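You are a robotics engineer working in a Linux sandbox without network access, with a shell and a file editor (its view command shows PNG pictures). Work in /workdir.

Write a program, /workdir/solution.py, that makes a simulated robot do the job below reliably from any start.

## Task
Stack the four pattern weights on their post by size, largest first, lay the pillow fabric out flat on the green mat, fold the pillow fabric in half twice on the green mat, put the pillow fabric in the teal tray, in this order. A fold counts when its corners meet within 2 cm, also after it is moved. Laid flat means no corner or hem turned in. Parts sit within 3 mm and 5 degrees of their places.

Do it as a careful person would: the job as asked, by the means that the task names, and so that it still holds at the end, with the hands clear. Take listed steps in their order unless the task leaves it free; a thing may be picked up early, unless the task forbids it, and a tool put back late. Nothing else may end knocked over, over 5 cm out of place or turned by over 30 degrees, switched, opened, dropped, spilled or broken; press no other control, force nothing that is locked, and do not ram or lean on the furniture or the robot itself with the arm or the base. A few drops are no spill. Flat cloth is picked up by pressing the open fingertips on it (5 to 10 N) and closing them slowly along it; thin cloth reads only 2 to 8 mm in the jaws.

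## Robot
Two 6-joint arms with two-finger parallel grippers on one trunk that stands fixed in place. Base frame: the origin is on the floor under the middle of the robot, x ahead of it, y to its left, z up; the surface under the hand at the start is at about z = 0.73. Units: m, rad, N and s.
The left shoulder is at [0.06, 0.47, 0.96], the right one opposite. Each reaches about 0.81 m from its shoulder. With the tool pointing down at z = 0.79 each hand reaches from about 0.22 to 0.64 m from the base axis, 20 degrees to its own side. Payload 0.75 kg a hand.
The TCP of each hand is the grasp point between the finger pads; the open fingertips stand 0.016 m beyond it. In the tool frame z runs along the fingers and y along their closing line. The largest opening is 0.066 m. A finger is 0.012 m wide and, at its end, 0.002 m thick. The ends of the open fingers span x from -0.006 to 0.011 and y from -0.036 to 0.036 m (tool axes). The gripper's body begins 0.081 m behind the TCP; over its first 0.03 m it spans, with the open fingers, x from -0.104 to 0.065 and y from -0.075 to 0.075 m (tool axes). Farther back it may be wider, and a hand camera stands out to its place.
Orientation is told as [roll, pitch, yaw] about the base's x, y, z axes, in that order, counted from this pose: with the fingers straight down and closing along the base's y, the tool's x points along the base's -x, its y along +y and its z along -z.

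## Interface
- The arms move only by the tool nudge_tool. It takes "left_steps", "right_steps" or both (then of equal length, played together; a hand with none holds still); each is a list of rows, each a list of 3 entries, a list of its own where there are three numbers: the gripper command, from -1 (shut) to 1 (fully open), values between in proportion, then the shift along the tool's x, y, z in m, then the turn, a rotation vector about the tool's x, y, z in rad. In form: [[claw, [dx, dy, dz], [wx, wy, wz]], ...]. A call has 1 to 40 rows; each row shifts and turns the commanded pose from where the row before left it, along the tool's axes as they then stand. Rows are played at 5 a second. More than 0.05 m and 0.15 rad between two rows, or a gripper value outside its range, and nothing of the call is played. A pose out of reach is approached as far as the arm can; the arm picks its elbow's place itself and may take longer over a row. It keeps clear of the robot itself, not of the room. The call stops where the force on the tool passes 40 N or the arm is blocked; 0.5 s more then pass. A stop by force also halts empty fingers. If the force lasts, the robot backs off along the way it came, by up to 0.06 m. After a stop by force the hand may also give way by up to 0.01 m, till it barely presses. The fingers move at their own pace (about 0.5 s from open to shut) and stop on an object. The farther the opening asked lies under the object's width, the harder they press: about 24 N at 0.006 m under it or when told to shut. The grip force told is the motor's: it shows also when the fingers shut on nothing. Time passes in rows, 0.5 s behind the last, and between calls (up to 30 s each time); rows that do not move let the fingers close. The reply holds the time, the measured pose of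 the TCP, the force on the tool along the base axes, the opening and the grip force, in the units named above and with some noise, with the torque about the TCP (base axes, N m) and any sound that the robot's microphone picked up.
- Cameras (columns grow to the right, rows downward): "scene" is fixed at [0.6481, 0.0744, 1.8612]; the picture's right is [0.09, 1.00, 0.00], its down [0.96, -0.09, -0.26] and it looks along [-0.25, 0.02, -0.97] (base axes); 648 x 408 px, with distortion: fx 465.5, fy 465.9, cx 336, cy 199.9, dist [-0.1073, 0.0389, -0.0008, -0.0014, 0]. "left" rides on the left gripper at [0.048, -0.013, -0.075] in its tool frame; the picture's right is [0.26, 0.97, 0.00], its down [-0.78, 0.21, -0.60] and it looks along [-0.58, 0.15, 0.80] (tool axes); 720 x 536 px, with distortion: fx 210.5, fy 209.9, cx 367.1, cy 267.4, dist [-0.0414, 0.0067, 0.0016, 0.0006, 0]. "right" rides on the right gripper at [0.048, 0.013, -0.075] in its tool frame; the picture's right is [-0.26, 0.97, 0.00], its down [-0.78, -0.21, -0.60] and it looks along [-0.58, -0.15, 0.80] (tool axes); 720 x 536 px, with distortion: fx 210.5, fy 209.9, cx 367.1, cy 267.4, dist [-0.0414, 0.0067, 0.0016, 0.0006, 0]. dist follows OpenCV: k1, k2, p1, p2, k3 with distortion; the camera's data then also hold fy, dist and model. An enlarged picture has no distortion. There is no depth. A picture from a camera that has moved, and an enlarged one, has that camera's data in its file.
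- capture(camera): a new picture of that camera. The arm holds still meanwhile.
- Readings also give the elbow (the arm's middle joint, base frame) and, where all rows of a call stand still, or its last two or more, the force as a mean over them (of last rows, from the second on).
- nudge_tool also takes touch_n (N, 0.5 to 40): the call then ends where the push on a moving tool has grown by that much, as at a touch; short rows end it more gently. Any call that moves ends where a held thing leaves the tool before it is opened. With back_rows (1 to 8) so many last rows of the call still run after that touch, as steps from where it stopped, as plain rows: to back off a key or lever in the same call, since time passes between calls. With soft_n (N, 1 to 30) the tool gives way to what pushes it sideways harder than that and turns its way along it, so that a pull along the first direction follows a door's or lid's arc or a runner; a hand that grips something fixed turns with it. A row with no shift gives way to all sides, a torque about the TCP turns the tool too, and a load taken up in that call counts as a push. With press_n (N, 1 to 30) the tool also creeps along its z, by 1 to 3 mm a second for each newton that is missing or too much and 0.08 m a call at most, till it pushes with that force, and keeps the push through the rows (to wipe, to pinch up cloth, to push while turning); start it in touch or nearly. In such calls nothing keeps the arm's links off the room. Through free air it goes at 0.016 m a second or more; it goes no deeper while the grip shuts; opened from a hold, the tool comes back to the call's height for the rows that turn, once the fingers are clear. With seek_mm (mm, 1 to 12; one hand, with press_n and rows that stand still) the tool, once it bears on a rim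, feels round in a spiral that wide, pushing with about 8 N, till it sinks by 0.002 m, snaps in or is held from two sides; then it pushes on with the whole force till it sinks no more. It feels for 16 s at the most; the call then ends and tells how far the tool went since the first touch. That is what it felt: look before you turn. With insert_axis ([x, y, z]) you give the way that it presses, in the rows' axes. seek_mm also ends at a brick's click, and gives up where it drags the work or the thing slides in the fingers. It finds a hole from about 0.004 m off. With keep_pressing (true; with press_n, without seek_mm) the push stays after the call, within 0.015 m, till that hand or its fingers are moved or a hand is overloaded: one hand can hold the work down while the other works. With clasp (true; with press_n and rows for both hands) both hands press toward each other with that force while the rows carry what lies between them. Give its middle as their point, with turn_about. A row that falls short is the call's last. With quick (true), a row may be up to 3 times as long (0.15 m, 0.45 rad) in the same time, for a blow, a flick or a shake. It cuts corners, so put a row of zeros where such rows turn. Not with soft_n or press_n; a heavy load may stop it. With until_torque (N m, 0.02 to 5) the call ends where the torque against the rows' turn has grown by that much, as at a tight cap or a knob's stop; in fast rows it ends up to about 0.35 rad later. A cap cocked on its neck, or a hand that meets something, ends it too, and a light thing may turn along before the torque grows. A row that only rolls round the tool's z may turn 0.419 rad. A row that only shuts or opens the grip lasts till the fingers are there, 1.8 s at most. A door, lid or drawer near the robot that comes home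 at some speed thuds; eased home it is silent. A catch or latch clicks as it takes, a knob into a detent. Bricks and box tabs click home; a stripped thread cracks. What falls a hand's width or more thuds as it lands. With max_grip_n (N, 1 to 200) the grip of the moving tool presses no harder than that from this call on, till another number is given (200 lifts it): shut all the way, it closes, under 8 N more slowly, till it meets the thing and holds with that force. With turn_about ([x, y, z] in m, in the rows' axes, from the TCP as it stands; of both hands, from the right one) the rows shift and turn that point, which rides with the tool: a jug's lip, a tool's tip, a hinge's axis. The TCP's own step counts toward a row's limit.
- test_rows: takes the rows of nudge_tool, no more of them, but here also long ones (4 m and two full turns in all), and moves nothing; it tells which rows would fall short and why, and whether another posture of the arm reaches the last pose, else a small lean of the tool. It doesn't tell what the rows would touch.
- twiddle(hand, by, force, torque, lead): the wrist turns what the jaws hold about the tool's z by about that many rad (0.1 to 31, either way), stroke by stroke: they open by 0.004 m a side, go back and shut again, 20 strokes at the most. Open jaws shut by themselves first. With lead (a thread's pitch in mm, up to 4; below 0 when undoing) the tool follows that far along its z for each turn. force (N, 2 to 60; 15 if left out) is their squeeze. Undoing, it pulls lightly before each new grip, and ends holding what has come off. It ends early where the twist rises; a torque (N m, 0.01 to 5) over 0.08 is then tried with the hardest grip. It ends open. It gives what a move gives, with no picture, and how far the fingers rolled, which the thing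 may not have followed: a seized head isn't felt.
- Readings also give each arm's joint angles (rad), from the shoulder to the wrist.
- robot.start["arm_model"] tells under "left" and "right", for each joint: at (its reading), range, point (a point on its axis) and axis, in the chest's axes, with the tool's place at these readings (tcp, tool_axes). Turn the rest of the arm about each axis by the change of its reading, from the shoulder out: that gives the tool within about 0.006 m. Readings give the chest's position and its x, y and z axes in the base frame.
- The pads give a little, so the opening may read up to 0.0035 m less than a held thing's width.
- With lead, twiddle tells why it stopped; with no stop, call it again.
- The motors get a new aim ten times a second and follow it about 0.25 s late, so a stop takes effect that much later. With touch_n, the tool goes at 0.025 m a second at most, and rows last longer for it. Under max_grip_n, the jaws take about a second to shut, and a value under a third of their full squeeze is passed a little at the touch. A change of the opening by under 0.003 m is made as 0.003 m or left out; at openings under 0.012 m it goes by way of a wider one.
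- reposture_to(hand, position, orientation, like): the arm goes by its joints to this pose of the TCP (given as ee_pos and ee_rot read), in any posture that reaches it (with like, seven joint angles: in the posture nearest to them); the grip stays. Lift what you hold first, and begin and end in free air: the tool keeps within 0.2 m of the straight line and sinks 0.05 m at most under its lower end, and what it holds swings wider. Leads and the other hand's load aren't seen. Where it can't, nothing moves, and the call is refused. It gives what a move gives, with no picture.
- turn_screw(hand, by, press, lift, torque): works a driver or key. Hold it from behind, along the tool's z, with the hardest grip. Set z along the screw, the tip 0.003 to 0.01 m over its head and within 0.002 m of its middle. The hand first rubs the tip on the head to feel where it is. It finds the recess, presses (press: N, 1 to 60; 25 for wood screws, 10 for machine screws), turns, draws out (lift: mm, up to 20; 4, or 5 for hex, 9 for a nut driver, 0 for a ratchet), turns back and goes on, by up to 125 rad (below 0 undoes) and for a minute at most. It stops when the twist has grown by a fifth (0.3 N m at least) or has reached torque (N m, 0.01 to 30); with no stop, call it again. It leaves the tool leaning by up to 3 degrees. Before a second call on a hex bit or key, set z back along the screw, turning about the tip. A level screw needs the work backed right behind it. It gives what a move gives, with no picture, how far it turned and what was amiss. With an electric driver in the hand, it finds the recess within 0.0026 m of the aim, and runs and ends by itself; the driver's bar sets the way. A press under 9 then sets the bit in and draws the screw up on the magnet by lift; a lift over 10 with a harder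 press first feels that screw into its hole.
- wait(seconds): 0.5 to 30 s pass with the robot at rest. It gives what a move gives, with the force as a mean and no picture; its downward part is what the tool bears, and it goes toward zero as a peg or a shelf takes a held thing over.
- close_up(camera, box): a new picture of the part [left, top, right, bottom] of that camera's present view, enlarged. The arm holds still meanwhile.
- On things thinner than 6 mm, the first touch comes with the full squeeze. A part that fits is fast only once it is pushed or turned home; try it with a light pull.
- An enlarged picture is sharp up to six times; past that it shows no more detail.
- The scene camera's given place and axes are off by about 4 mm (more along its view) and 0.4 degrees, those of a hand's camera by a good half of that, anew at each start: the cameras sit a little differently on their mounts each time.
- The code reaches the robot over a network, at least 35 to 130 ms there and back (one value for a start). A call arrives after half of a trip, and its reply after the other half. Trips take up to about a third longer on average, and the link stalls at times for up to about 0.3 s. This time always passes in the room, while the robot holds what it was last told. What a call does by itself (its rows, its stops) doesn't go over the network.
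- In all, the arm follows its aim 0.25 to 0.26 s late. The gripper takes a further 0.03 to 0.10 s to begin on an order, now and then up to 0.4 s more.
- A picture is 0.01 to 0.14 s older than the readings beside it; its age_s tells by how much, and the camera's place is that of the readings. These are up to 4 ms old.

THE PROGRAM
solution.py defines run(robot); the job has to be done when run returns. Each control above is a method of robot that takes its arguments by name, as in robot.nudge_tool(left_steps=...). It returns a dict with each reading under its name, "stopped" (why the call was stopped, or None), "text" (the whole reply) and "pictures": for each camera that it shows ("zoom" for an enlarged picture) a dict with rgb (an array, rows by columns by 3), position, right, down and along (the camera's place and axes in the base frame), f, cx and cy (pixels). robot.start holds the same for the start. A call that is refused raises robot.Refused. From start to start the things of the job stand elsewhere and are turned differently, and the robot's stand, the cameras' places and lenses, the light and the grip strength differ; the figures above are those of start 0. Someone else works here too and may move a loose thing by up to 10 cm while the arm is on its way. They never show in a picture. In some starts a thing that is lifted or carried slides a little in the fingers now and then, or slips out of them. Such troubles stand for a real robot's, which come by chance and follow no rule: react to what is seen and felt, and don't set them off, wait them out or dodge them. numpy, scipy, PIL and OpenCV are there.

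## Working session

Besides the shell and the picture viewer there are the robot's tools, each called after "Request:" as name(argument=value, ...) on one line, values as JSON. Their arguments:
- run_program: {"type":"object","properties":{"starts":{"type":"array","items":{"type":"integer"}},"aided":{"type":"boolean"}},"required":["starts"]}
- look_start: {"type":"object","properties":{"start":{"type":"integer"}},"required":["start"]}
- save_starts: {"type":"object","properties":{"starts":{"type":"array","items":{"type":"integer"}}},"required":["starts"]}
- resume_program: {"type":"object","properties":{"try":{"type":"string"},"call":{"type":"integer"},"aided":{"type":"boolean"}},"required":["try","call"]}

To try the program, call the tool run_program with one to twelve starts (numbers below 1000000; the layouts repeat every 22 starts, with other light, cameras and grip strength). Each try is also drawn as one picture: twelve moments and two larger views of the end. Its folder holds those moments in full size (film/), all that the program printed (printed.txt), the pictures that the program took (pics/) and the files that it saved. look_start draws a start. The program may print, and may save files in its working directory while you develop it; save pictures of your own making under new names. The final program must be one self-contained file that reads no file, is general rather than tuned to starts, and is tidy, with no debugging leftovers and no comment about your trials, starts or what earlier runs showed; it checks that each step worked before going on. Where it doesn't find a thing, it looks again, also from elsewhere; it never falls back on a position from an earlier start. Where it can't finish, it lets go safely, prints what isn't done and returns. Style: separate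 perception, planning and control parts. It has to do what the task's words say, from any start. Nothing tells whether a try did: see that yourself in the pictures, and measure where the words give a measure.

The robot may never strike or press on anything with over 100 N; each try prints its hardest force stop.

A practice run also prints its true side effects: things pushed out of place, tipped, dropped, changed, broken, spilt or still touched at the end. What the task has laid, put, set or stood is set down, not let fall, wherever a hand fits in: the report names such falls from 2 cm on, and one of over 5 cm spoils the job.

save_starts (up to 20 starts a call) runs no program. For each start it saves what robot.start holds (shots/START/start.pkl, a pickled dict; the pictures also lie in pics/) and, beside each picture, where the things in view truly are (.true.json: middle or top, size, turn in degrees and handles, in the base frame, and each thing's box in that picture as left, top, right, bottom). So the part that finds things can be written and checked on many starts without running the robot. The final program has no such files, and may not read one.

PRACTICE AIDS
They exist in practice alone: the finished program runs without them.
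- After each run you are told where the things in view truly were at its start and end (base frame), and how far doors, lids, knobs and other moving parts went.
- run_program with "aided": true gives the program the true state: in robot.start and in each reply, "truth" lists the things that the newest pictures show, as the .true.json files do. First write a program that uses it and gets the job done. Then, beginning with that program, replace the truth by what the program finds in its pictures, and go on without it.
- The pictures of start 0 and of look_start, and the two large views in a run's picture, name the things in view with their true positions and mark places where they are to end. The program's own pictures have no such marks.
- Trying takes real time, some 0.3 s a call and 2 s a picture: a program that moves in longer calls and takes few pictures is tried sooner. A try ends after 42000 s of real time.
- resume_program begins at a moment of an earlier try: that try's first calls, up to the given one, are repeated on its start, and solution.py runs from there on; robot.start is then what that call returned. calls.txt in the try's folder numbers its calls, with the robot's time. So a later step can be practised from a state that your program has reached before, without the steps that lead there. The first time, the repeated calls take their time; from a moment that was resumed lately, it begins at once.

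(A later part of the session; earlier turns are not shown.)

View /workdir/tmp/a.png

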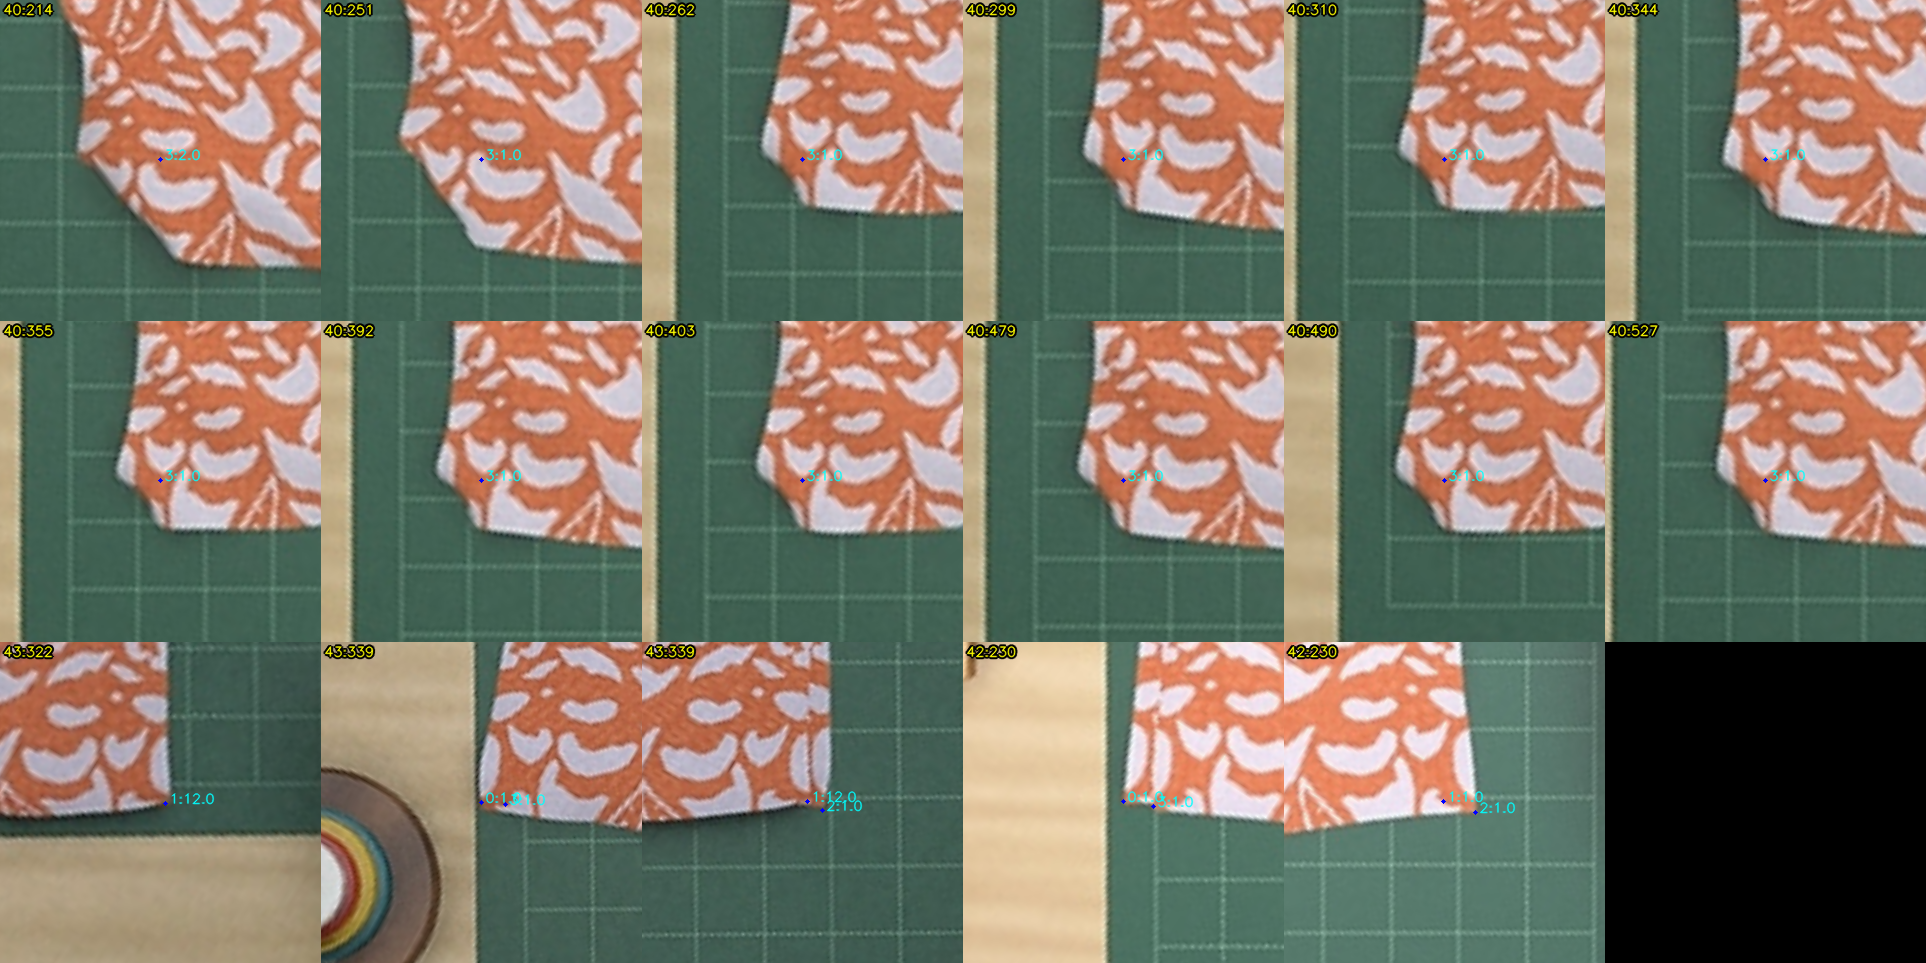

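```bash
cd /workdir; cat tmp/L; wc -l src/*; cat src/80_fold.py
```

```text
#!/bin/bash
ls /workdir/runs | sort | tail -1 | cut -c1-3
   151 src/00_head.py
   209 src/10_view.py
   126 src/15_things.py
   276 src/20_fabric_view.py
   140 src/30_arm.py
    70 src/35_reach.py
    26 src/38_weight_plan.py
   290 src/40_fabric_plan.py
   178 src/50_rig.py
   146 src/55_hands.py
    62 src/60_calib.py
   149 src/65_weights.py
   251 src/75_fabric.py
   214 src/80_fold.py
  2288 total
def centre_on_crease(rig, grips):
    """Look from just above the grips, and tell them as shifted onto the fabric's middle line."""
    rig.move({hand: raised(grip, 0.02) for hand, grip in grips.items()}, rest=1)
    centred = {}
    for hand, grip in grips.items():
        across = unit(grip.axes[:2, 1])
        centred[hand] = shifted(grip, across * (mirror_line(rig.hand_view(hand), grip.point, across) or 0.0))
    return centred


def try_pleats(rig, grips, pleat, follow):
    """Gather pleats, while the hands follow the closing fingers by some shift.

    Jaws that have not got all layers cleanly let them out again; tells these hands."""
    if not press_down(rig, grips, pleat.push):
        raise Mishap("a hand was stopped on its way")
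    close_along(rig, grips, follow, pleat.grip)
    rig.move({hand: raised(shifted(grip, follow), 0.012) for hand, grip in grips.items()}, speed=0.05, rest=2)
    for h in grips: log('PINCHED', h, rig.opening(h)); rig.hand_view(h)  #dev
    failed = [hand for hand in grips if not pleat.thickness[0] < rig.opening(hand) < pleat.thickness[1]]
    if failed:
        press_down(rig, {hand: shifted(grips[hand], follow) for hand in failed})
        close_along(rig, failed, -follow, pleat.width)
        rig.move({hand: raised(grips[hand], 0.03) for hand in failed}, speed=0.1)
    return failed


def take_pleats(rig, grips, pleat, aside, follow=np.zeros(2)):
    """Get a clean pleat in both hands, trying a little aside if need be; tells the grips."""
    grips, failed = dict(grips), HANDS
    for way in (0, 1, -2, 1.5, -1):
        grips.update({hand: shifted(grips[hand], way * aside) for hand in failed})
        failed = try_pleats(rig, {hand: grips[hand] for hand in failed}, pleat, follow)
        if not failed:
            return {hand: shifted(grip, follow) for hand, grip in grips.items()}
    raise Mishap("the jaws get no clean hold of all layers")


def check_fold(seen, size):
    cg('FOLD'); log('NOTE size', ss(1000 * (np.sort(seen.box.size) - size)), round(seen.area / size.prod(), 3))  #dev
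    if np.abs(np.sort(seen.box.size) - size).max() > 0.04:
        raise Mishap("the fabric's corners do not meet")
    return seen


def fold_lengthwise(rig, table, seen):
    """Lift the flat fabric by its middle line, so that its halves hang together, and trail it down as a strip."""
    grips, ahead = plan_crease_grips(rig.arms, table, seen), seen.box.axes[:, 0]
    if not travel(rig, grips, CREASE_PLEAT.width):
        raise Mishap("a hand was stopped on its way")
    grips = take_pleats(rig, centre_on_crease(rig, grips), CREASE_PLEAT, 0.004 * leftward(ahead))
    for paths in plan_trail(grips, ahead):
        lead(rig, paths, speed=0.12, rest=2)
    unscoop(rig, HANDS, -ahead, 0.03)
    return check_fold(look_afresh(rig, table), STRIP_SIZE)


def turn_strip(rig, table, seen):
    """Turn the strip so that the end at which its lower layer stands out is the near one: that layer
    will go round the outside of the next fold. Tells the silhouette, and on which side it then is open."""
    side = lower_layers_end(rig.scene_view(above(seen.box.grown(-0.03).corners)), seen)
    swivel(rig, plan_strip_turn(rig.arms, table, seen.box, side), STROKING_JAWS)
    two(side)  #dev
    return check_fold(look_afresh(rig, table), STRIP_SIZE), side


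def fold_crosswise(rig, table, seen, side):
    """Take the strip's near end, draw the strip within reach by it, and lay it on the far end."""
    grips, ahead = plan_end_grips(seen, side)
    if not travel(rig, grips, END_PLEAT.width):
        raise Mishap("a hand was stopped on its way")
    relate()  #dev
    grips = take_pleats(rig, grips, END_PLEAT, -0.002 * ahead, END_PLEAT.width / 2 * ahead)
    middle = (grips["left"].point + grips["right"].point)[:2] / 2
    back = max(0.225, table.mat.corners[:, 0].min() - 0.075) - middle[0]
    lead(rig, plan_end_carry(rig.arms, table, grips, middle, ahead, [(0.0, 0.03, 0.3), (back, 0.19, 0.3)]), speed=0.1, rest=2)
    meeting, middle, ahead = plan_end_place(look_at_fabric(rig, table), grips, side)

    def lay(stations, **options):
        lead(rig, plan_end_carry(rig.arms, table, grips, middle, ahead, stations), **options)
        shot(rig, side)  #dev

    log('NOTE end', ss(1000 * middle))  #dev
    lay([(-0.215, 0.17, 0.3), (-0.13, 0.14, 0.3), (-0.062, 0.06, 0.3), (-0.054, 0.024, 0.3)], speed=0.08, rest=1)
    # The rear fingers draw back to let the end spring open; it falls forward as the front ones leave.
    lay([(-0.077, 0.032, 0.3)], speed=0.014, jaws=dict.fromkeys(HANDS, 0.05), rest=1)
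    lay([(-0.059, 0.04, 0.3), (-0.029, 0.08, 0.3)], speed=0.05)
    seen = check_fold(look_afresh(rig, table), PACKET_SIZE)
    beyond = seen.tip_toward(ahead + SIDE[side] * leftward(ahead)).place - meeting
    log('NOTE beyond', ss(1000 * beyond), ss(TC()[KEEP['rel'][0][0]] * 1000 - 1000 * meeting) if Spy.truth else '')  #dev
    if length(beyond + LOWEST_LAYER_SHORT * ahead) > CORNERS_MEET:
        raise Mishap("the strip's end has fallen beyond the other one")
    return seen


def turn_packet(rig, table, seen):
    swivel(rig, {"left": plan_packet_turn(rig.arms["left"], table, seen.box)}, FULL_OPENING)
    return check_fold(look_afresh(rig, table), PACKET_SIZE)


def corner_gap(rig, table, hand, corner, figure):
    """Measure a packet's loose corner. Tells the uppermost layer's, and how far that lies from the outermost one:
    along both hems, and over the lowest layer."""
    views = []
    for pose in plan_corner_looks(corner):
        travel(rig, {hand: pose}, FULL_OPENING, rest=1)
        views.append(rig.hand_view(hand, above(corner.place + list(product((-0.025, 0.11), (-0.025, 0.07))) @ corner.axes)))
    uppermost, outermost = uppermost_corner(views, corner, figure), outermost_corner(views, corner)
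    if uppermost is None or outermost is None:
        raise Mishap("the packet's corners do not lie open on each other")
    height = uppermost[2] - TABLE_Z - table.floor_at(uppermost) - 0.001
    note_gap(corner, uppermost, outermost, height)  #dev
    return corner._replace(place=uppermost[:2]), np.r_[corner.axes @ (uppermost - outermost)[:2], height]


def press_end(rig, corner):
    """Tip the packet's uppermost end forward: the grip has left a kink in it."""
    *approach, end = plan_end_press(corner)
    travel(rig, {"right": approach[0]}, STROKING_JAWS)
    rig.move({"right": approach}, speed=0.08)
    press_down(rig, {"right": end}, 10.0)
    lift_off(rig, ["right"])


def uncurl(rig, corner):
    """Bend the kink behind a corner the other way: raise a ridge there between the fingertips, and draw it flat again."""
    pose = over_corner(corner, (0.024, 0.008), 0.004)
    if travel(rig, {"right": pose}, 0.04) and press_down(rig, {"right": pose}, 6.0):
        for opening in (0.019, 0.043):
            rig.set_jaws({"right": opening}, rows=4)
    lift_off(rig, ["right"])


def even_corners(rig, table, seen, side, figure):
    """Lay the packet's uppermost corner down, and draw it forward till it meets the others."""
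    press_end(rig, loose_corner(seen, side))
    for spare in (4, 3, 2, 1, 0):
        seen = check_fold(look_afresh(rig, table), PACKET_SIZE)
        corner = loose_corner(seen, side)
        uppermost, gap = corner_gap(rig, table, "right", corner, figure)
        # The inner layer's corner lies about a centimetre ahead of the uppermost one, and is not drawn along.
        if spare and 0.009 < gap[0] < CORNERS_MEET + 0.011:
            rub(rig, "right", -gap[0] * corner.axes[0], plan_tug(seen, corner), 3.0)
        elif spare > 1 and gap[2] > 0.007:
            uncurl(rig, uppermost)
        else:
            break
    if length(gap) > CORNERS_MEET:
        raise Mishap("the fabric's corners do not meet")


def take_packet(rig, table):
    """Scoop up the packet's closed end. The finger that bears on it holds still, or it would drag the upper half along."""
    for width in PACKET_PLEAT.width + np.array([0.0, 0.007, -0.005, 0.012]):
        seen = look_afresh(rig, table)
        grips = {"left": plan_scoop(rig.arms["left"], table, seen, width)}
        travel(rig, grips, width)
        if not try_pleats(rig, grips, PACKET_PLEAT._replace(width=width), -width / 2 * seen.box.axes[:, 1]):
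            return
    raise Mishap("the jaws get no clean hold of all layers")


def put_in_tray(rig, table, side, figure):
    """Take the packet by its closed end and draw it over the tray's wall, so that its layers stay lying on each other."""
    take_packet(rig, table)
    survey(rig, table)
    tray = table.vessels["teal tray"].outline
    lead(rig, {"left": plan_tray_entry(tray)}, speed=0.08, rest=1)
    unscoop(rig, ["left"], tray.axes[:, 1], 0.036)
    seen = check_fold(look_afresh(rig, table), PACKET_SIZE)
    log('NOTE in', round(1000 * table.vessels["teal tray"].outline.depth(seen.rim).min()))  #dev
    if table.vessels["teal tray"].outline.depth(seen.rim).min() < -0.01:
        raise Mishap("the packet hangs over the tray's wall")
    if length(corner_gap(rig, table, "left", loose_corner(seen, side), figure)[1]) > CORNERS_MEET:
        raise Mishap("the fabric's corners have parted in the tray")


def put_fabric_away(rig, table, to_do):
    """Spread the fabric, fold it and put it in the tray; after a mishap it is taken up afresh."""
    tried = []
    for spare in reversed(range(FABRIC_ROUNDS)):
        try:
            to_do[:] = STEPS[1:]
            set_down(rig, table)
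            flat = spread_out(rig, table, tried)
            log('NOTE FLAT', round(Spy.t), true_slant()); draw(rig); KEEP['figure'] = flat.corner_figure()  #dev
            to_do.pop(0)
            strip, side = turn_strip(rig, table, fold_lengthwise(rig, table, flat))
            packet = turn_packet(rig, table, fold_crosswise(rig, table, strip, side))
            even_corners(rig, table, packet, side, flat.corner_figure())
            to_do.pop(0)
            put_in_tray(rig, table, side, flat.corner_figure())
            if Spy.t < KEEP.get('again', 0): continue  #dev
            to_do.pop(0)
            return
        except Mishap:
            log('NOTE MISHAP', traceback.format_exc().split('Mishap: ')[-1].strip())  #dev
            if not spare:
                raise


def run(robot):
    rig, table, to_do = Rig(robot), None, list(STEPS)
    try:
        table = Table(calibrate(rig))
        stack_weights(rig, table)
        put_fabric_away(rig, table, to_do)
    except (StepFailed, robot.Refused) as trouble:
        print(f"Stopped, as {trouble}. Not done: {'; '.join(to_do)}.")
    try:
        set_down(rig, table)
        park(rig)
    except (StepFailed, robot.Refused) as trouble:
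        print(f"The hands are not clear, as {trouble}.")
```

```bash
cd /workdir; cat src/75_fabric.py
```

```text
def look_at_fabric(rig, table):
    """The fabric's silhouette, from an enlarged picture of wherever it lies."""
    for _ in range(3):
        extent = fabric_extent(rig.scene_view())
        if extent is not None:
            top = TopView(rig.scene_view(above(extent.grown(0.05).corners)), extent.middle,
                          length(extent.size) / 2 + 0.05, 0.001, table.floor_at(extent.middle) + 0.003)
            for patch in fabric_patches(top):
                fab(); log('   seen', round(top.area(patch), 4), Silhouette(top, patch).box)  #dev
                return Silhouette(top, patch)
    raise Mishap("the fabric is not to be seen")


def look_afresh(rig, table):
    """Take the hands out of the way and see how everything stands; tells the fabric's silhouette."""
    park(rig)
    survey(rig, table)
    return look_at_fabric(rig, table)


def take_tip(rig, table, hand, tip, bite, later):
    """Pinch a tip of the fabric after a close look at it; its middle line is to run in another direction later.

    Tells the grip."""
    arm, swing = rig.arms[hand], wrapped(bearing(later) - bearing(tip.inward))
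    pose, cost = plan_bite(arm, table, tip, bite, swing)
    if cost > 10:
        raise Mishap("a tip of the fabric is out of reach")
    if not travel(rig, {hand: pose}, bite.opening):
        raise Mishap("a hand was stopped on its way")
    if table.vessel_at(tip.place) == "basket":
        return gather(rig, hand, pose)
    tip = tip_near(rig.hand_view(hand), tip)
    closer, cost = plan_bite(arm, table, tip, bite, swing)
    log('closer', (1000 * (closer.point - pose.point)).round(), round(cost, 2))  #dev
    return grip_on(tip, pinch(rig, hand, closer if cost < 10 else pose))


def span_of(rig):
    return float(length(rig.goal("left").point - rig.goal("right").point))


def hang_from(rig, hand, place):
    """Lift the fabric clear of everything by one hand, and bring it over a place."""
    arm, start = rig.arms[hand], rig.goal(hand)
    rig.move({hand: [reaching(arm, np.maximum(start.point, above(start.point, 0.15)), facing_of(start)),
                     reaching(arm, above(arm.within(start.point, 0.58), 0.56)),
                     reaching(arm, above(arm.within(place, 0.7), 0.55))]}, speed=0.24, rest=2)


def trail(rig, hand, stations):
    """Trail the fabric from the other hand's side across the mat; stations tell the way gone and the height."""
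    hang_from(rig, hand, np.array([0.42, -0.15 * SIDE[hand]]))
    first = rig.goal(hand).point[:2]
    rig.move({hand: [reaching(rig.arms[hand], above(first + (0.0, SIDE[hand] * way), height)) for way, height in stations]})


def set_down(rig, table):
    """Lay whatever fabric the hands hold on the mat, and let go of it."""
    hands = [hand for hand in HANDS if rig.jaws[hand] <= FABRIC_GRIP]
    if len(hands) == 2:
        stations = [held_across(table.mat, -0.05, np.clip(span_of(rig), 0.22, 0.34), height) for height in (0.2, 0.02)]
        rig.move(plan_carry(rig.arms, table, {hand: facing_of(rig.goal(hand)) for hand in HANDS}, stations))
    elif hands:
        park(rig, [OTHER[hands[0]]])
        trail(rig, hands[0], [(0.0, 0.42), (0.3, 0.1), (0.32, 0.02)])
    if hands:
        let_go(rig, hands, 0.05)


def hold_out(rig, table, spot, grips, way, stations):
    """Carry the held edge of the fabric through stations, as it is to be laid down going ahead (1) or back (-1)."""
    ahead, across = spot.axes.T
    facings = {hand: heading(bearing(-way * ahead - SIDE[hand] * across) + grips[hand].skew) for hand in HANDS}
    carry(rig, table, facings, [held_across(spot, *station) for station in stations], 0.15, rest=2)
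    fab()  #dev


def sight_hanging_tip(rig, hand, twist):
    """Turn the hanging fabric, bring its lowest tip to the height of a level hand, and find it; None if it is gone."""
    arm, holder = rig.arms[hand], rig.arms[OTHER[hand]]
    top = rig.goal(OTHER[hand]).point
    region = Rectangle(top[:2], np.full(2, 0.22), bearing(arm.outward(top)))
    rig.move({hand: side_pose(arm, above(top, 0.28), 0.2)}, jaws={hand: FULL_OPENING})
    tip = hanging_tip([rig.hand_view(hand)], region._replace(size=region.size * [0, 1]), (0.01, 0.42))
    if tip is None:
        return None
    rise = min(TABLE_Z + 0.15 - tip.point[2], TABLE_Z + 0.63 - top[2])
    height = tip.point[2] + rise - TABLE_Z
    facing = heading(bearing(holder.outward(top)) + twist)
    rig.move({OTHER[hand]: reaching(holder, top + rise * UP, facing)}, rest=2)
    views = []
    for aside in (-0.13, 0.22, 0.03):
        rig.move({hand: side_pose(arm, above(top, height + 0.05), 0.15, SIDE[hand] * aside)}, rest=1)
        views.append(rig.hand_view(hand, np.concatenate([above(region.grown(-0.03).corners, height + way)
                                                         for way in (-0.05, 0.04)])))
    return hanging_tip(views, region, (max(height - 0.06, 0.08), height + 0.05))


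def take_hanging_corner(rig, hand):
    """Take the lowest corner of the fabric that hangs from the other hand, once it is turned edgeways
    to the jaws. Tells the way from grip to grip."""
    arm, holder, twist = rig.arms[hand], OTHER[hand], 0.0
    clear = side_pose(arm, above(rig.goal(holder).point, 0.28), 0.2)
    rig.swing(hand, clear)
    for tolerance in (0.55, 0.55, 0.7, 0.9, 1.6, 1.6):
        tip = sight_hanging_tip(rig, hand, twist)
        log('NOTE tip', tip_error(rig, hand, tip and tip.point))  #dev
        if tip is None:
            break
        askew = wrapped(2 * (tip.plane - bearing(arm.outward(tip.point)))) / 2
        log('NOTE', round(np.degrees(askew)))  #dev
        twist = wrapped(2 * (twist - askew)) / 2 if abs(twist - askew) > 2.2 else twist - askew
        if abs(askew) > tolerance:
            continue
        grip = tip.point + HANGING_GRIP.offset[0] * UP
        rig.move({hand: [side_pose(arm, grip, back) for back in (0.09, 0.03)]})
        rig.hand_view(hand)  #dev
        rig.steer(hand, side_pose(arm, grip, -0.016))
        rig.set_jaws({hand: AIR_GRIP}, rows=3)
        log('PINCHED', hand, rig.opening(hand))  #dev
        if rig.opening(hand) > AIR_GRIP + 0.0003:
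            chord, grip = span_of(rig), grip + 0.05 * UP
            aslant = grip + (chord - 0.04) * unit([0, SIDE[holder], 1])
            rig.move({hand: side_pose(arm, grip), holder: reaching(rig.arms[holder], aslant, facing_of(rig.goal(holder)))})
            rig.swing(hand, side_pose(arm, grip + 0.02 * UP, lean=0.4))
            return chord
        rig.set_jaws({hand: FULL_OPENING})
        rig.move({hand: side_pose(arm, grip, 0.12)})
    rig.swing(hand, side_pose(arm, clear.point, lean=0.3))
    raise Mishap("no corner of the fabric hangs free")


def trail_next_corner(rig, table, spot, hand, chord):
    """Trail the fabric away from the robot, and let go with the hand that has no corner.

    Tells the corner for that hand to take, or None."""
    keeper, span = OTHER[hand], np.clip(chord - 0.012, 0.24, 0.44)
    grips = {keeper: HANGING_GRIP, hand: Grip(None, bearing(facing_of(rig.goal(hand))) + SIDE[hand] * np.pi / 2)}
    lane = Rectangle(np.array([0.3, spot.middle[1] / 2]), None, 0.0)
    hold_out(rig, table, lane, grips, 0, [(0.12, span - 0.01, 0.4), (0.0, span, 0.4)])
    hold_out(rig, table, lane, grips, 0, [(0.0, span, 0.37), (0.31, span, 0.09)])
    loosed = above(rig.goal(hand).point, 0.04)
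    carry(rig, table, {hand: facing_of(rig.goal(hand))}, [{hand: loosed}])
    let_go(rig, [hand], 0.04)
    park(rig, [hand])
    return next_corner(rig.arms[hand], table, look_at_fabric(rig, table), hem_bite(hand, -1), rig.goal(keeper).point, loosed)


def unfurl(rig, table, spot, hand):
    """Open out the fabric that a hand holds by any point. The other hand takes the corner that hangs lowest,
    and the first one then takes the next corner. Till that gives them a long hem, they go on by turns."""
    for _ in range(4):
        if Spy.t > KEEP.get('limit', 1e9): raise StepFailed('time')  #dev
        hang_from(rig, hand, np.array([0.44, 0.03 * SIDE[hand]]))
        corner = trail_next_corner(rig, table, spot, hand, take_hanging_corner(rig, OTHER[hand]))
        if corner is None:
            log('NOTE no corner', held_corners(rig))  #dev
            hand = OTHER[hand]
            continue
        log('NOTE', held_corners(rig), which_corner(corner))  #dev
        grip = take_tip(rig, table, hand, corner, hem_bite(hand, -1), np.array([1.0, -SIDE[hand]]))
        seen = lay_out(rig, table, spot, {hand: grip, OTHER[hand]: HANGING_GRIP}, -1, HEM_SPAN + 0.015)
        if seen.is_spread():
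            return
        if seen.depth(rig.goal(hand).point) < -0.09:
            hand = OTHER[hand]
        let_go(rig, [OTHER[hand]], 0.04)
        park(rig, [OTHER[hand]])
    raise Mishap("the fabric shows no long hem")


def trail_out(rig, table, spot, grips, way, stations):
    """Hang the fabric up by the long hem in the hands and lower it through stations."""
    carry(rig, table, {hand: facing_of(rig.goal(hand)) for hand in HANDS},
          [{hand: above(rig.goal(hand).point, 0.14) for hand in HANDS}])
    hold_out(rig, table, spot, grips, way, [(0.0, stations[0][1] - 0.005, 0.38), stations[0]])
    hold_out(rig, table, spot, grips, way, stations[1:])


def lay_out(rig, table, spot, grips, way, span=HEM_SPAN):
    """Lay the fabric on its spot by the long hem in the hands, going ahead (1) or back (-1), and let go
    if it has spread. Tells its silhouette before that."""
    trail_out(rig, table, spot, grips, way, [(way * (0.14 - short), span, height) for short, height in landing(0.3, 0.024)])
    seen = look_at_fabric(rig, table)
    log('NOTE dis', round(1000 * seen.disorder(-way)), *map(which_corner, seen.hem(-way).values()))  #dev
    if seen.is_spread():
        unpinch(rig, table, grips, hem_corners(*spot.corners[list(Silhouette.HEMS[way])], way))
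    return seen


def take_hem(rig, table, spot, seen, way):
    """Take the far (1) or the near (-1) hem by both its ends; tells the grips."""
    ahead, across = spot.axes.T
    grips = {}
    for hand, corner in seen.hem(way).items():
        grips[hand] = take_tip(rig, table, hand, corner, hem_bite(hand, way), -way * ahead - SIDE[hand] * across)
        if len(grips) == 1:
            rig.move({hand: shifted(rig.goal(hand), -0.03 * SIDE[hand] * across)})
    log('grips', grips)  #dev
    return grips


def smooth(rig, table, seen):
    """Stretch slack lines and rub turned-in corners open, each once at most; tells the fabric's silhouette."""
    done = []
    while seen.is_spread():
        gaps(); log('NOTE', ''.join('xo'[int(o)] for o in seen.open_corners()), round(1000 * seen.deepest_dent()), round(1000 * table.mat.depth(seen.rim).min()))  #dev
        opened = seen.open_corners()
        slack = [line for line in (*seen.HEMS.values(), *seen.DIAGONALS)
                 if line not in done and seen.shortfall(line) > 0.012 and opened[list(line)].all()]
        tucked = [index for index in range(4) if index not in done and not opened[index]]
        if seen.worst_shortfall() > 0.04 or opened.sum() < 2:
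            break
        if tucked:
            done.append(tucked[0])
            plan = plan_rub(rig.arms, table, seen, tucked[0])
            log('NOTE rub', tucked[0], plan is not None)  #dev
            if plan:
                rub(rig, *plan)
        elif slack and opened.all():
            done.append(max(slack, key=seen.shortfall))
            log('NOTE stretch', *done[-1])  #dev
            stroke(rig, table, plan_stretch(seen, done[-1]))
        else:
            break
        seen = look_afresh(rig, table)
    return seen


def spread_out(rig, table, tried):
    """Get the fabric to lie flat on the mat, from whatever state it is in; tells its silhouette."""
    way = 1
    for _ in range(8):
        seen, spot = smooth(rig, table, look_afresh(rig, table)), plan_spot(table)
        if table.mat.depth(seen.rim).min() > -0.003 and seen.is_flat():
            return seen
        if Spy.t > KEEP.get('limit', 1e9): raise StepFailed('time')  #dev
        if seen.is_spread():
            way = min((-1, 1), key=lambda option: seen.disorder(option) + 0.005 * (option == way))
            log('NOTE relay', way)  #dev
            if not lay_out(rig, table, spot, take_hem(rig, table, spot, seen, way), way).is_spread():
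                raise Mishap("a corner has slipped out")
        else:
            hand, tip = plan_heap_grip(rig.arms, table, seen, tried)
            tried.append(tip.place)
            take_tip(rig, table, hand, tip, HEAP_BITE, tip.inward)
            unfurl(rig, table, spot, hand)
    raise Mishap("the fabric does not lie flat")
```

```bash
cd /workdir; cat src/20_fabric_view.py
```

```text
def orange_coloured(rgb):
    hue, saturation, _ = hue_saturation_value(rgb)
    glaring = (rgb[..., 0] > 225) & (rgb[..., 1] < 0.8 * rgb[..., 0])  # the red is cut off, so the colour pales
    return (hue > 5) & (hue < 28) & (saturation > 0.4) & (tint(rgb) > 0.13) | glaring & (saturation > 0.3)


def print_of(rgb):
    """The print's figure: high on its lavender leaves, low on its orange ground."""
    light = np.log(np.float32(rgb) + 12)
    return cv2.GaussianBlur(light[..., 2] - light[..., 0], (0, 0), 1.5)


def millimetres(grid):
    """A grid that is told in millimetres, as a two-way array of places."""
    return 0.001 * np.moveaxis(grid, 0, -1)


def printed(top):
    """Where a map shows the orange and lavender print."""
    _, saturation, value = hue_saturation_value(top.rgb)
    tints, orange = tint(top.rgb), orange_coloured(top.rgb)
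    if top.area(orange) < 2e-4:
        return np.zeros_like(orange)
    bright = value > 0.4 * np.median(value[orange])
    mask = (tints > np.median(tints[orange]) - 0.27) & (bright | (saturation > 0.35))
    mask &= cv2.dilate(np.uint8(orange & bright), top.disc(0.036)) > 0
    return top.opened(top.closed(mask, 0.003), 0.003)


def fabric_patches(top):
    """The parts of a map that show the print, largest first."""
    return top.patches(printed(top), 4e-4)


def mirror_line(view, place, across):
    """How far the fabric's middle line passes from a place, in a direction across it; None if it does not show.

    The print is mirrored about that line."""
    top = TopView(view, place, 0.09, 0.001, 0.002)
    figure, shown = print_of(top.rgb), cv2.erode(np.uint8(printed(top)), top.disc(0.004))
    layers, matches = np.dstack([figure, shown]), []
    for slant in np.linspace(-0.16, 0.16, 9):
        axes = heading(bearing(across) + slant + np.array([0, np.pi / 2]))
        strip = top.sample(place[:2] + millimetres(np.mgrid[-60:61, -50:51:2]) @ axes, layers)
        for offset in range(-25, 26):
            ahead, behind = strip[63 + offset:96 + offset], strip[25 + offset:58 + offset][::-1]
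            both = ahead[..., 1] * behind[..., 1] > 0.99
            if both.sum() > 250:
                matches.append((np.corrcoef(ahead[both, 0], behind[both, 0])[0, 1], offset, slant))
    score, offset, slant = max(matches, default=(0, 0, 0))
    log('NOTE axis', round(score, 2), offset, round(slant, 2))  #dev
    return 0.001 * offset if score > 0.6 else None


Tip = namedtuple("Tip", "place inward angle")


def hem_corners(right, left, way):
    """The corners at the ends of a far (1) or a near (-1) hem, by the hand on their side."""
    across = unit(left - right)
    return {hand: Tip(place, unit(way * leftward(across) - SIDE[hand] * across), np.pi / 2)
            for hand, place in (("right", right), ("left", left))}


class Silhouette:
    """The fabric's outline on the table."""

    SPACING = 0.002
    HEMS = {-1: (0, 3), 1: (1, 2)}  # the near and the far one, as lines from a right corner to a left one
    DIAGONALS = ((0, 2), (1, 3))
    OPEN_CORNER = 0.026  # the most bluntness that an open corner shows

    def __init__(self, top, patch):
        self.top = top
        self.area = top.area(patch)
        self.middle = top.places[patch].mean(0)
        rim = ndimage.gaussian_filter1d(top.outline(patch), 1.5, axis=0, mode="wrap")
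        run = np.r_[0, np.cumsum(length(np.diff(rim, axis=0)))]
        self.rim = np.stack([np.interp(np.arange(0, run[-1], self.SPACING), run, part) for part in rim.T], -1)
        self.box = Rectangle.around(self.rim)

    def depth(self, place):
        """How far a place lies inside the outline; negative outside."""
        return cv2.pointPolygonTest(np.float32(self.rim), (float(place[0]), float(place[1])), True)

    def stretch(self, place, distance):
        """The rim from a place on for some way: anticlockwise, or back if the distance is negative."""
        steps = np.arange(int(abs(distance) / self.SPACING) + 1) * int(np.sign(distance))
        return self.rim[(np.argmin(length(self.rim - place)) + steps) % len(self.rim)]

    def tip_at(self, place):
        ahead, behind = (unit(self.stretch(place, way)[-1] - place) for way in (0.045, -0.045))
        angle = (bearing(behind) - bearing(ahead)) % (2 * np.pi)
        return Tip(place, heading(bearing(ahead) + angle / 2), angle)

    def tip_toward(self, direction):
        return self.tip_at(self.rim[np.argmax(self.rim @ direction)])

    def tips(self):
        """The outline's pointed places, anticlockwise."""
        angles = np.array([self.tip_at(place).angle for place in self.rim])
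        sharpest = angles == ndimage.minimum_filter1d(angles, 31, mode="wrap")
        return [self.tip_at(place) for place in self.rim[sharpest & (angles < 2.3)]]

    def corners(self):
        """The four outermost tips: near right, far right, far left, near left."""
        return [self.tip_toward(outward) for outward in self.box.diagonals]

    def nearest(self, place):
        return self.rim[np.argmin(length(self.rim - place[:2]))]

    def rim_toward(self, direction):
        """Where a line from the middle leaves the outline."""
        return self.rim[np.argmax(unit(self.rim - self.middle) @ direction)]

    def hem(self, way):
        """The corners of the far (1) or the near (-1) hem, by the hand on their side."""
        return hem_corners(*(self.corners()[index].place for index in self.HEMS[way]), way)

    def bluntness(self, place, outward):
        """How broad a corner's very end is: a corner that is turned in or under ends in a straight edge."""
        end = self.rim[length(self.rim - place) < 0.05] - place
        ways = heading(bearing(outward) + np.linspace(-0.2, 0.2, 5))
        return max(np.ptp(end[end @ way > (end @ way).max() - 0.003] @ leftward(way)) for way in ways)

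    def corner_print(self, index):
        """The print in a corner by the millimetre; rows run along the long hem."""
        hems = [self.stretch(self.corners()[index].place, way * (-1) ** index)[12:] for way in (-0.07, 0.07)]
        axes = np.array([unit(hem[-1] - hem[0]) for hem in hems])
        normals = leftward(axes.T).T
        meeting = np.linalg.lstsq(normals, np.sum(normals * np.mean(hems, axis=1), axis=1), rcond=None)[0]
        return print_of(self.top.sample(meeting + millimetres(np.mgrid[:76, :54]) @ axes))

    def corner_figure(self):
        """The print that all four corners show."""
        return np.median([self.corner_print(index) for index in range(4)], axis=0)

    def open_corners(self):
        """Which corners lie open. The print is mirrored, so an open corner shows the same figure as another."""
        prints = [self.corner_print(index)[4:50, 4:50] for index in range(4)]
        likeness = [max(cv2.matchTemplate(other, own[3:-3, 3:-3], cv2.TM_CCOEFF_NORMED).max()
                        for other in prints if other is not own) for own in prints]
        bluntness = [self.bluntness(corner.place, outward) for corner, outward in zip(self.corners(), self.box.diagonals)]
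        return (np.array(likeness) > 0.55) & (np.array(bluntness) < self.OPEN_CORNER)

    def shortfall(self, line):
        """By how much two corners lie nearer to each other than on the flat fabric."""
        flat, corners = Rectangle(self.middle, FABRIC_SIZE, 0.0).corners, self.corners()
        return length(flat[line[0]] - flat[line[1]]) - length(corners[line[0]].place - corners[line[1]].place)

    def worst_shortfall(self):
        return max(self.shortfall((index - 1, index)) for index in range(4))

    def disorder(self, way):
        """Zero for a far (1) or near (-1) hem that lies at full length with open corners, and more the worse it lies."""
        line = self.HEMS[way]
        return 0.03 * np.sum(~self.open_corners()[list(line)]) + max(self.shortfall(line) - 0.02, 0)

    def deepest_dent(self):
        """How far the rim falls back behind the straight lines from corner to corner."""
        places = np.array([corner.place for corner in self.corners()])
        return max(-self.depth(place) for place in np.linspace(places, np.roll(places, 1, axis=0), 30).reshape(-1, 2))

    def is_spread(self):
        return self.area > 0.09 and min(map(self.shortfall, self.HEMS.values())) < 0.075

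    def is_flat(self):
        return (self.area > 0.972 * FABRIC_SIZE.prod() and self.open_corners().all() and self.deepest_dent() < 0.017
                and self.worst_shortfall() < 0.02)


def tip_near(view, tip, spread=0.022):
    """A tip of the fabric as a closer picture shows it; as it was, if it is not to be seen."""
    top = TopView(view, tip.place, 0.13, 0.001, 0.002)
    for patch in fabric_patches(top)[:1]:
        rim = Silhouette(top, patch).rim
        near = rim[length(rim - tip.place) < spread]
        if len(near):
            return tip._replace(place=near[np.argmin(near @ tip.inward)])
    return tip


def lower_layers_end(view, strip):
    """The side on which the lower layer stands out at the end of a strip that lies with its hems on the far side."""
    ends = [corner.place for corner in strip.hem(1).values()]
    shift = mirror_line(view, np.mean(ends, axis=0) - 0.04 * strip.box.axes[:, 0], strip.box.axes[:, 1])
    return "left" if (shift or 0.0) < 0 else "right"


# Where the four corners of a packet lie, and the ways from there along its long and its short hems.
LooseCorner = namedtuple("LooseCorner", "place axes")


def loose_corner(packet, side):
    """The loose corner of a packet that lies with its closed end to the left, and was folded open on a given side."""
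    axes = np.array([packet.box.axes[:, 1], -SIDE[side] * packet.box.axes[:, 0]])
    return LooseCorner(packet.tip_toward(-axes.sum(0)).place, axes)


def outermost_corner(views, corner):
    """Where the lines of sight to the very tip of a packet's loose corner meet; None if it does not show."""
    sights = []
    for view in views:
        top = TopView(view, corner.place, 0.06, 0.0005)
        for patch in fabric_patches(top)[:1]:
            rim = top.outline(patch)
            ray = unit(above(rim[np.argmin(rim @ corner.axes.sum(0))]) - view.pose.point)
            sights.append((np.eye(3) - np.outer(ray, ray), view.pose.point))
    if len(sights) < 2:
        return None
    return np.linalg.solve(sum(across for across, _ in sights), sum(across @ origin for across, origin in sights))


def uppermost_corner(views, corner, figure):
    """The corner of a packet's uppermost layer, found by laying the print of a flat corner on it; None if it does not show."""
    def surface(along, across, yaw, height, sag, curl):
        """The points of a corner, by the millimetre, that sags and then curls up toward its short hem."""
        slopes = np.interp(np.arange(60), [17, 27, 39, 49], [curl, sag, sag, 0.0])
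        short, rise = (np.cumsum(part[::-1])[::-1, None] for part in (1 - np.cos(slopes), np.sin(slopes)))
        grid = np.mgrid[:60, :36] + np.array([along + short, across + 0 * short])
        return above(corner.place + millimetres(grid) @ corner.axes @ turn(yaw * UP)[:2, :2]) + 0.001 * (height + rise[..., None]) * UP

    def flat_fit(yaw):
        places = corner.place + millimetres(np.mgrid[6:130, -16:84]) @ corner.axes @ turn(yaw * UP)[:2, :2]
        shown = print_of(views[0].sample(above(places, 0.008)))
        _, score, _, (across, along) = cv2.minMaxLoc(cv2.matchTemplate(shown, figure[26:, 4:], cv2.TM_CCOEFF_NORMED))
        return score, along - 20, across - 20, yaw

    def misfit(shape):
        shown = [print_of(view.sample(surface(*shape))) for view in views]
        return -np.mean([np.corrcoef(seen[part].ravel(), figure[part].ravel())[0, 1]
                         for seen, part in product(shown, (np.s_[2:25, 2:36], np.s_[2:60, 2:36]))])

    flat = max(map(flat_fit, np.linspace(-0.2, 0.2, 9)))[1:]
    first = np.array(min((flat + rest for rest in product((4, 8, 12, 16), (-0.4, -0.1, 0.2), np.arange(0, 1.3, 0.25))), key=misfit))
    fit = minimize(misfit, first, method="Nelder-Mead",
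                   options=dict(initial_simplex=np.vstack([first, first + np.diag([1.5, 1.5, 0.04, 2, 0.15, 0.15])]), xatol=0.01))
    log('NOTE fit', round(-fit.fun, 2), fit.x[3:].round(1))  #dev
    return surface(*fit.x)[0, 0] if fit.fun < -0.7 else None


def fabric_extent(view):
    """A rectangle around the fabric, wherever it is on the table; None if it is not to be seen."""
    top = TopView(view, WORK_AREA.middle, 0.75, 0.002, 0.02)
    patches = [patch for patch in fabric_patches(top)
               if top.area(patch) > 0.004 and WORK_AREA.depth(top.places[patch].mean(0)) > 0]
    return Rectangle.around(top.outline(patches[0])) if patches else None


# The lowest point of hanging fabric, and the bearing along which the fabric lies flat just above it.
HangingTip = namedtuple("HangingTip", "point plane")


def hanging_tip(views, region, heights):
    """The lowest tip of fabric that hangs over a region, between two heights, as all the pictures
    allow it; None if none hangs there."""
    step = 0.003
    local = np.array(list(product(*(np.arange(-half, half + step / 2, step) for half in region.size / 2))))
    points = np.array([above(region.place(local), height) for height in np.arange(*heights, step)])
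    masks = [cv2.erode(cv2.dilate(255 * np.uint8(orange_coloured(view.rgb)), np.ones((13, 13))), np.ones((9, 9)))
             for view in views]
    filled = np.all([view.sample(points, mask) > 127 for view, mask in zip(views, masks)], axis=0)
    levels = np.nonzero(filled.any(1))[0]
    levels = max(np.split(levels, 1 + np.nonzero(np.diff(levels) * step > 0.025)[0]), key=len)
    if len(levels) * step < 0.015:
        return None
    lowest, body = points[levels[0]][filled[levels[0]]][0], points[filled]
    end = body[(length(body - lowest) < 0.05) & (body[:, 2] < lowest[2] + 0.023), :2]
    middle = body[length(body - lowest) < 0.025, :2].mean(0)
    sights = np.array([bearing(middle - view.pose.point[:2]) for view in views])
    widths = np.ptp(end @ leftward(heading(sights).T), axis=0)
    planes = np.linspace(0, np.pi, 36, endpoint=False)
    misfit = length(0.004 + 0.044 * np.abs(np.sin(planes[:, None] - sights)) - widths)
    return HangingTip(np.r_[middle, lowest[2]], planes[np.argmin(misfit)])
```

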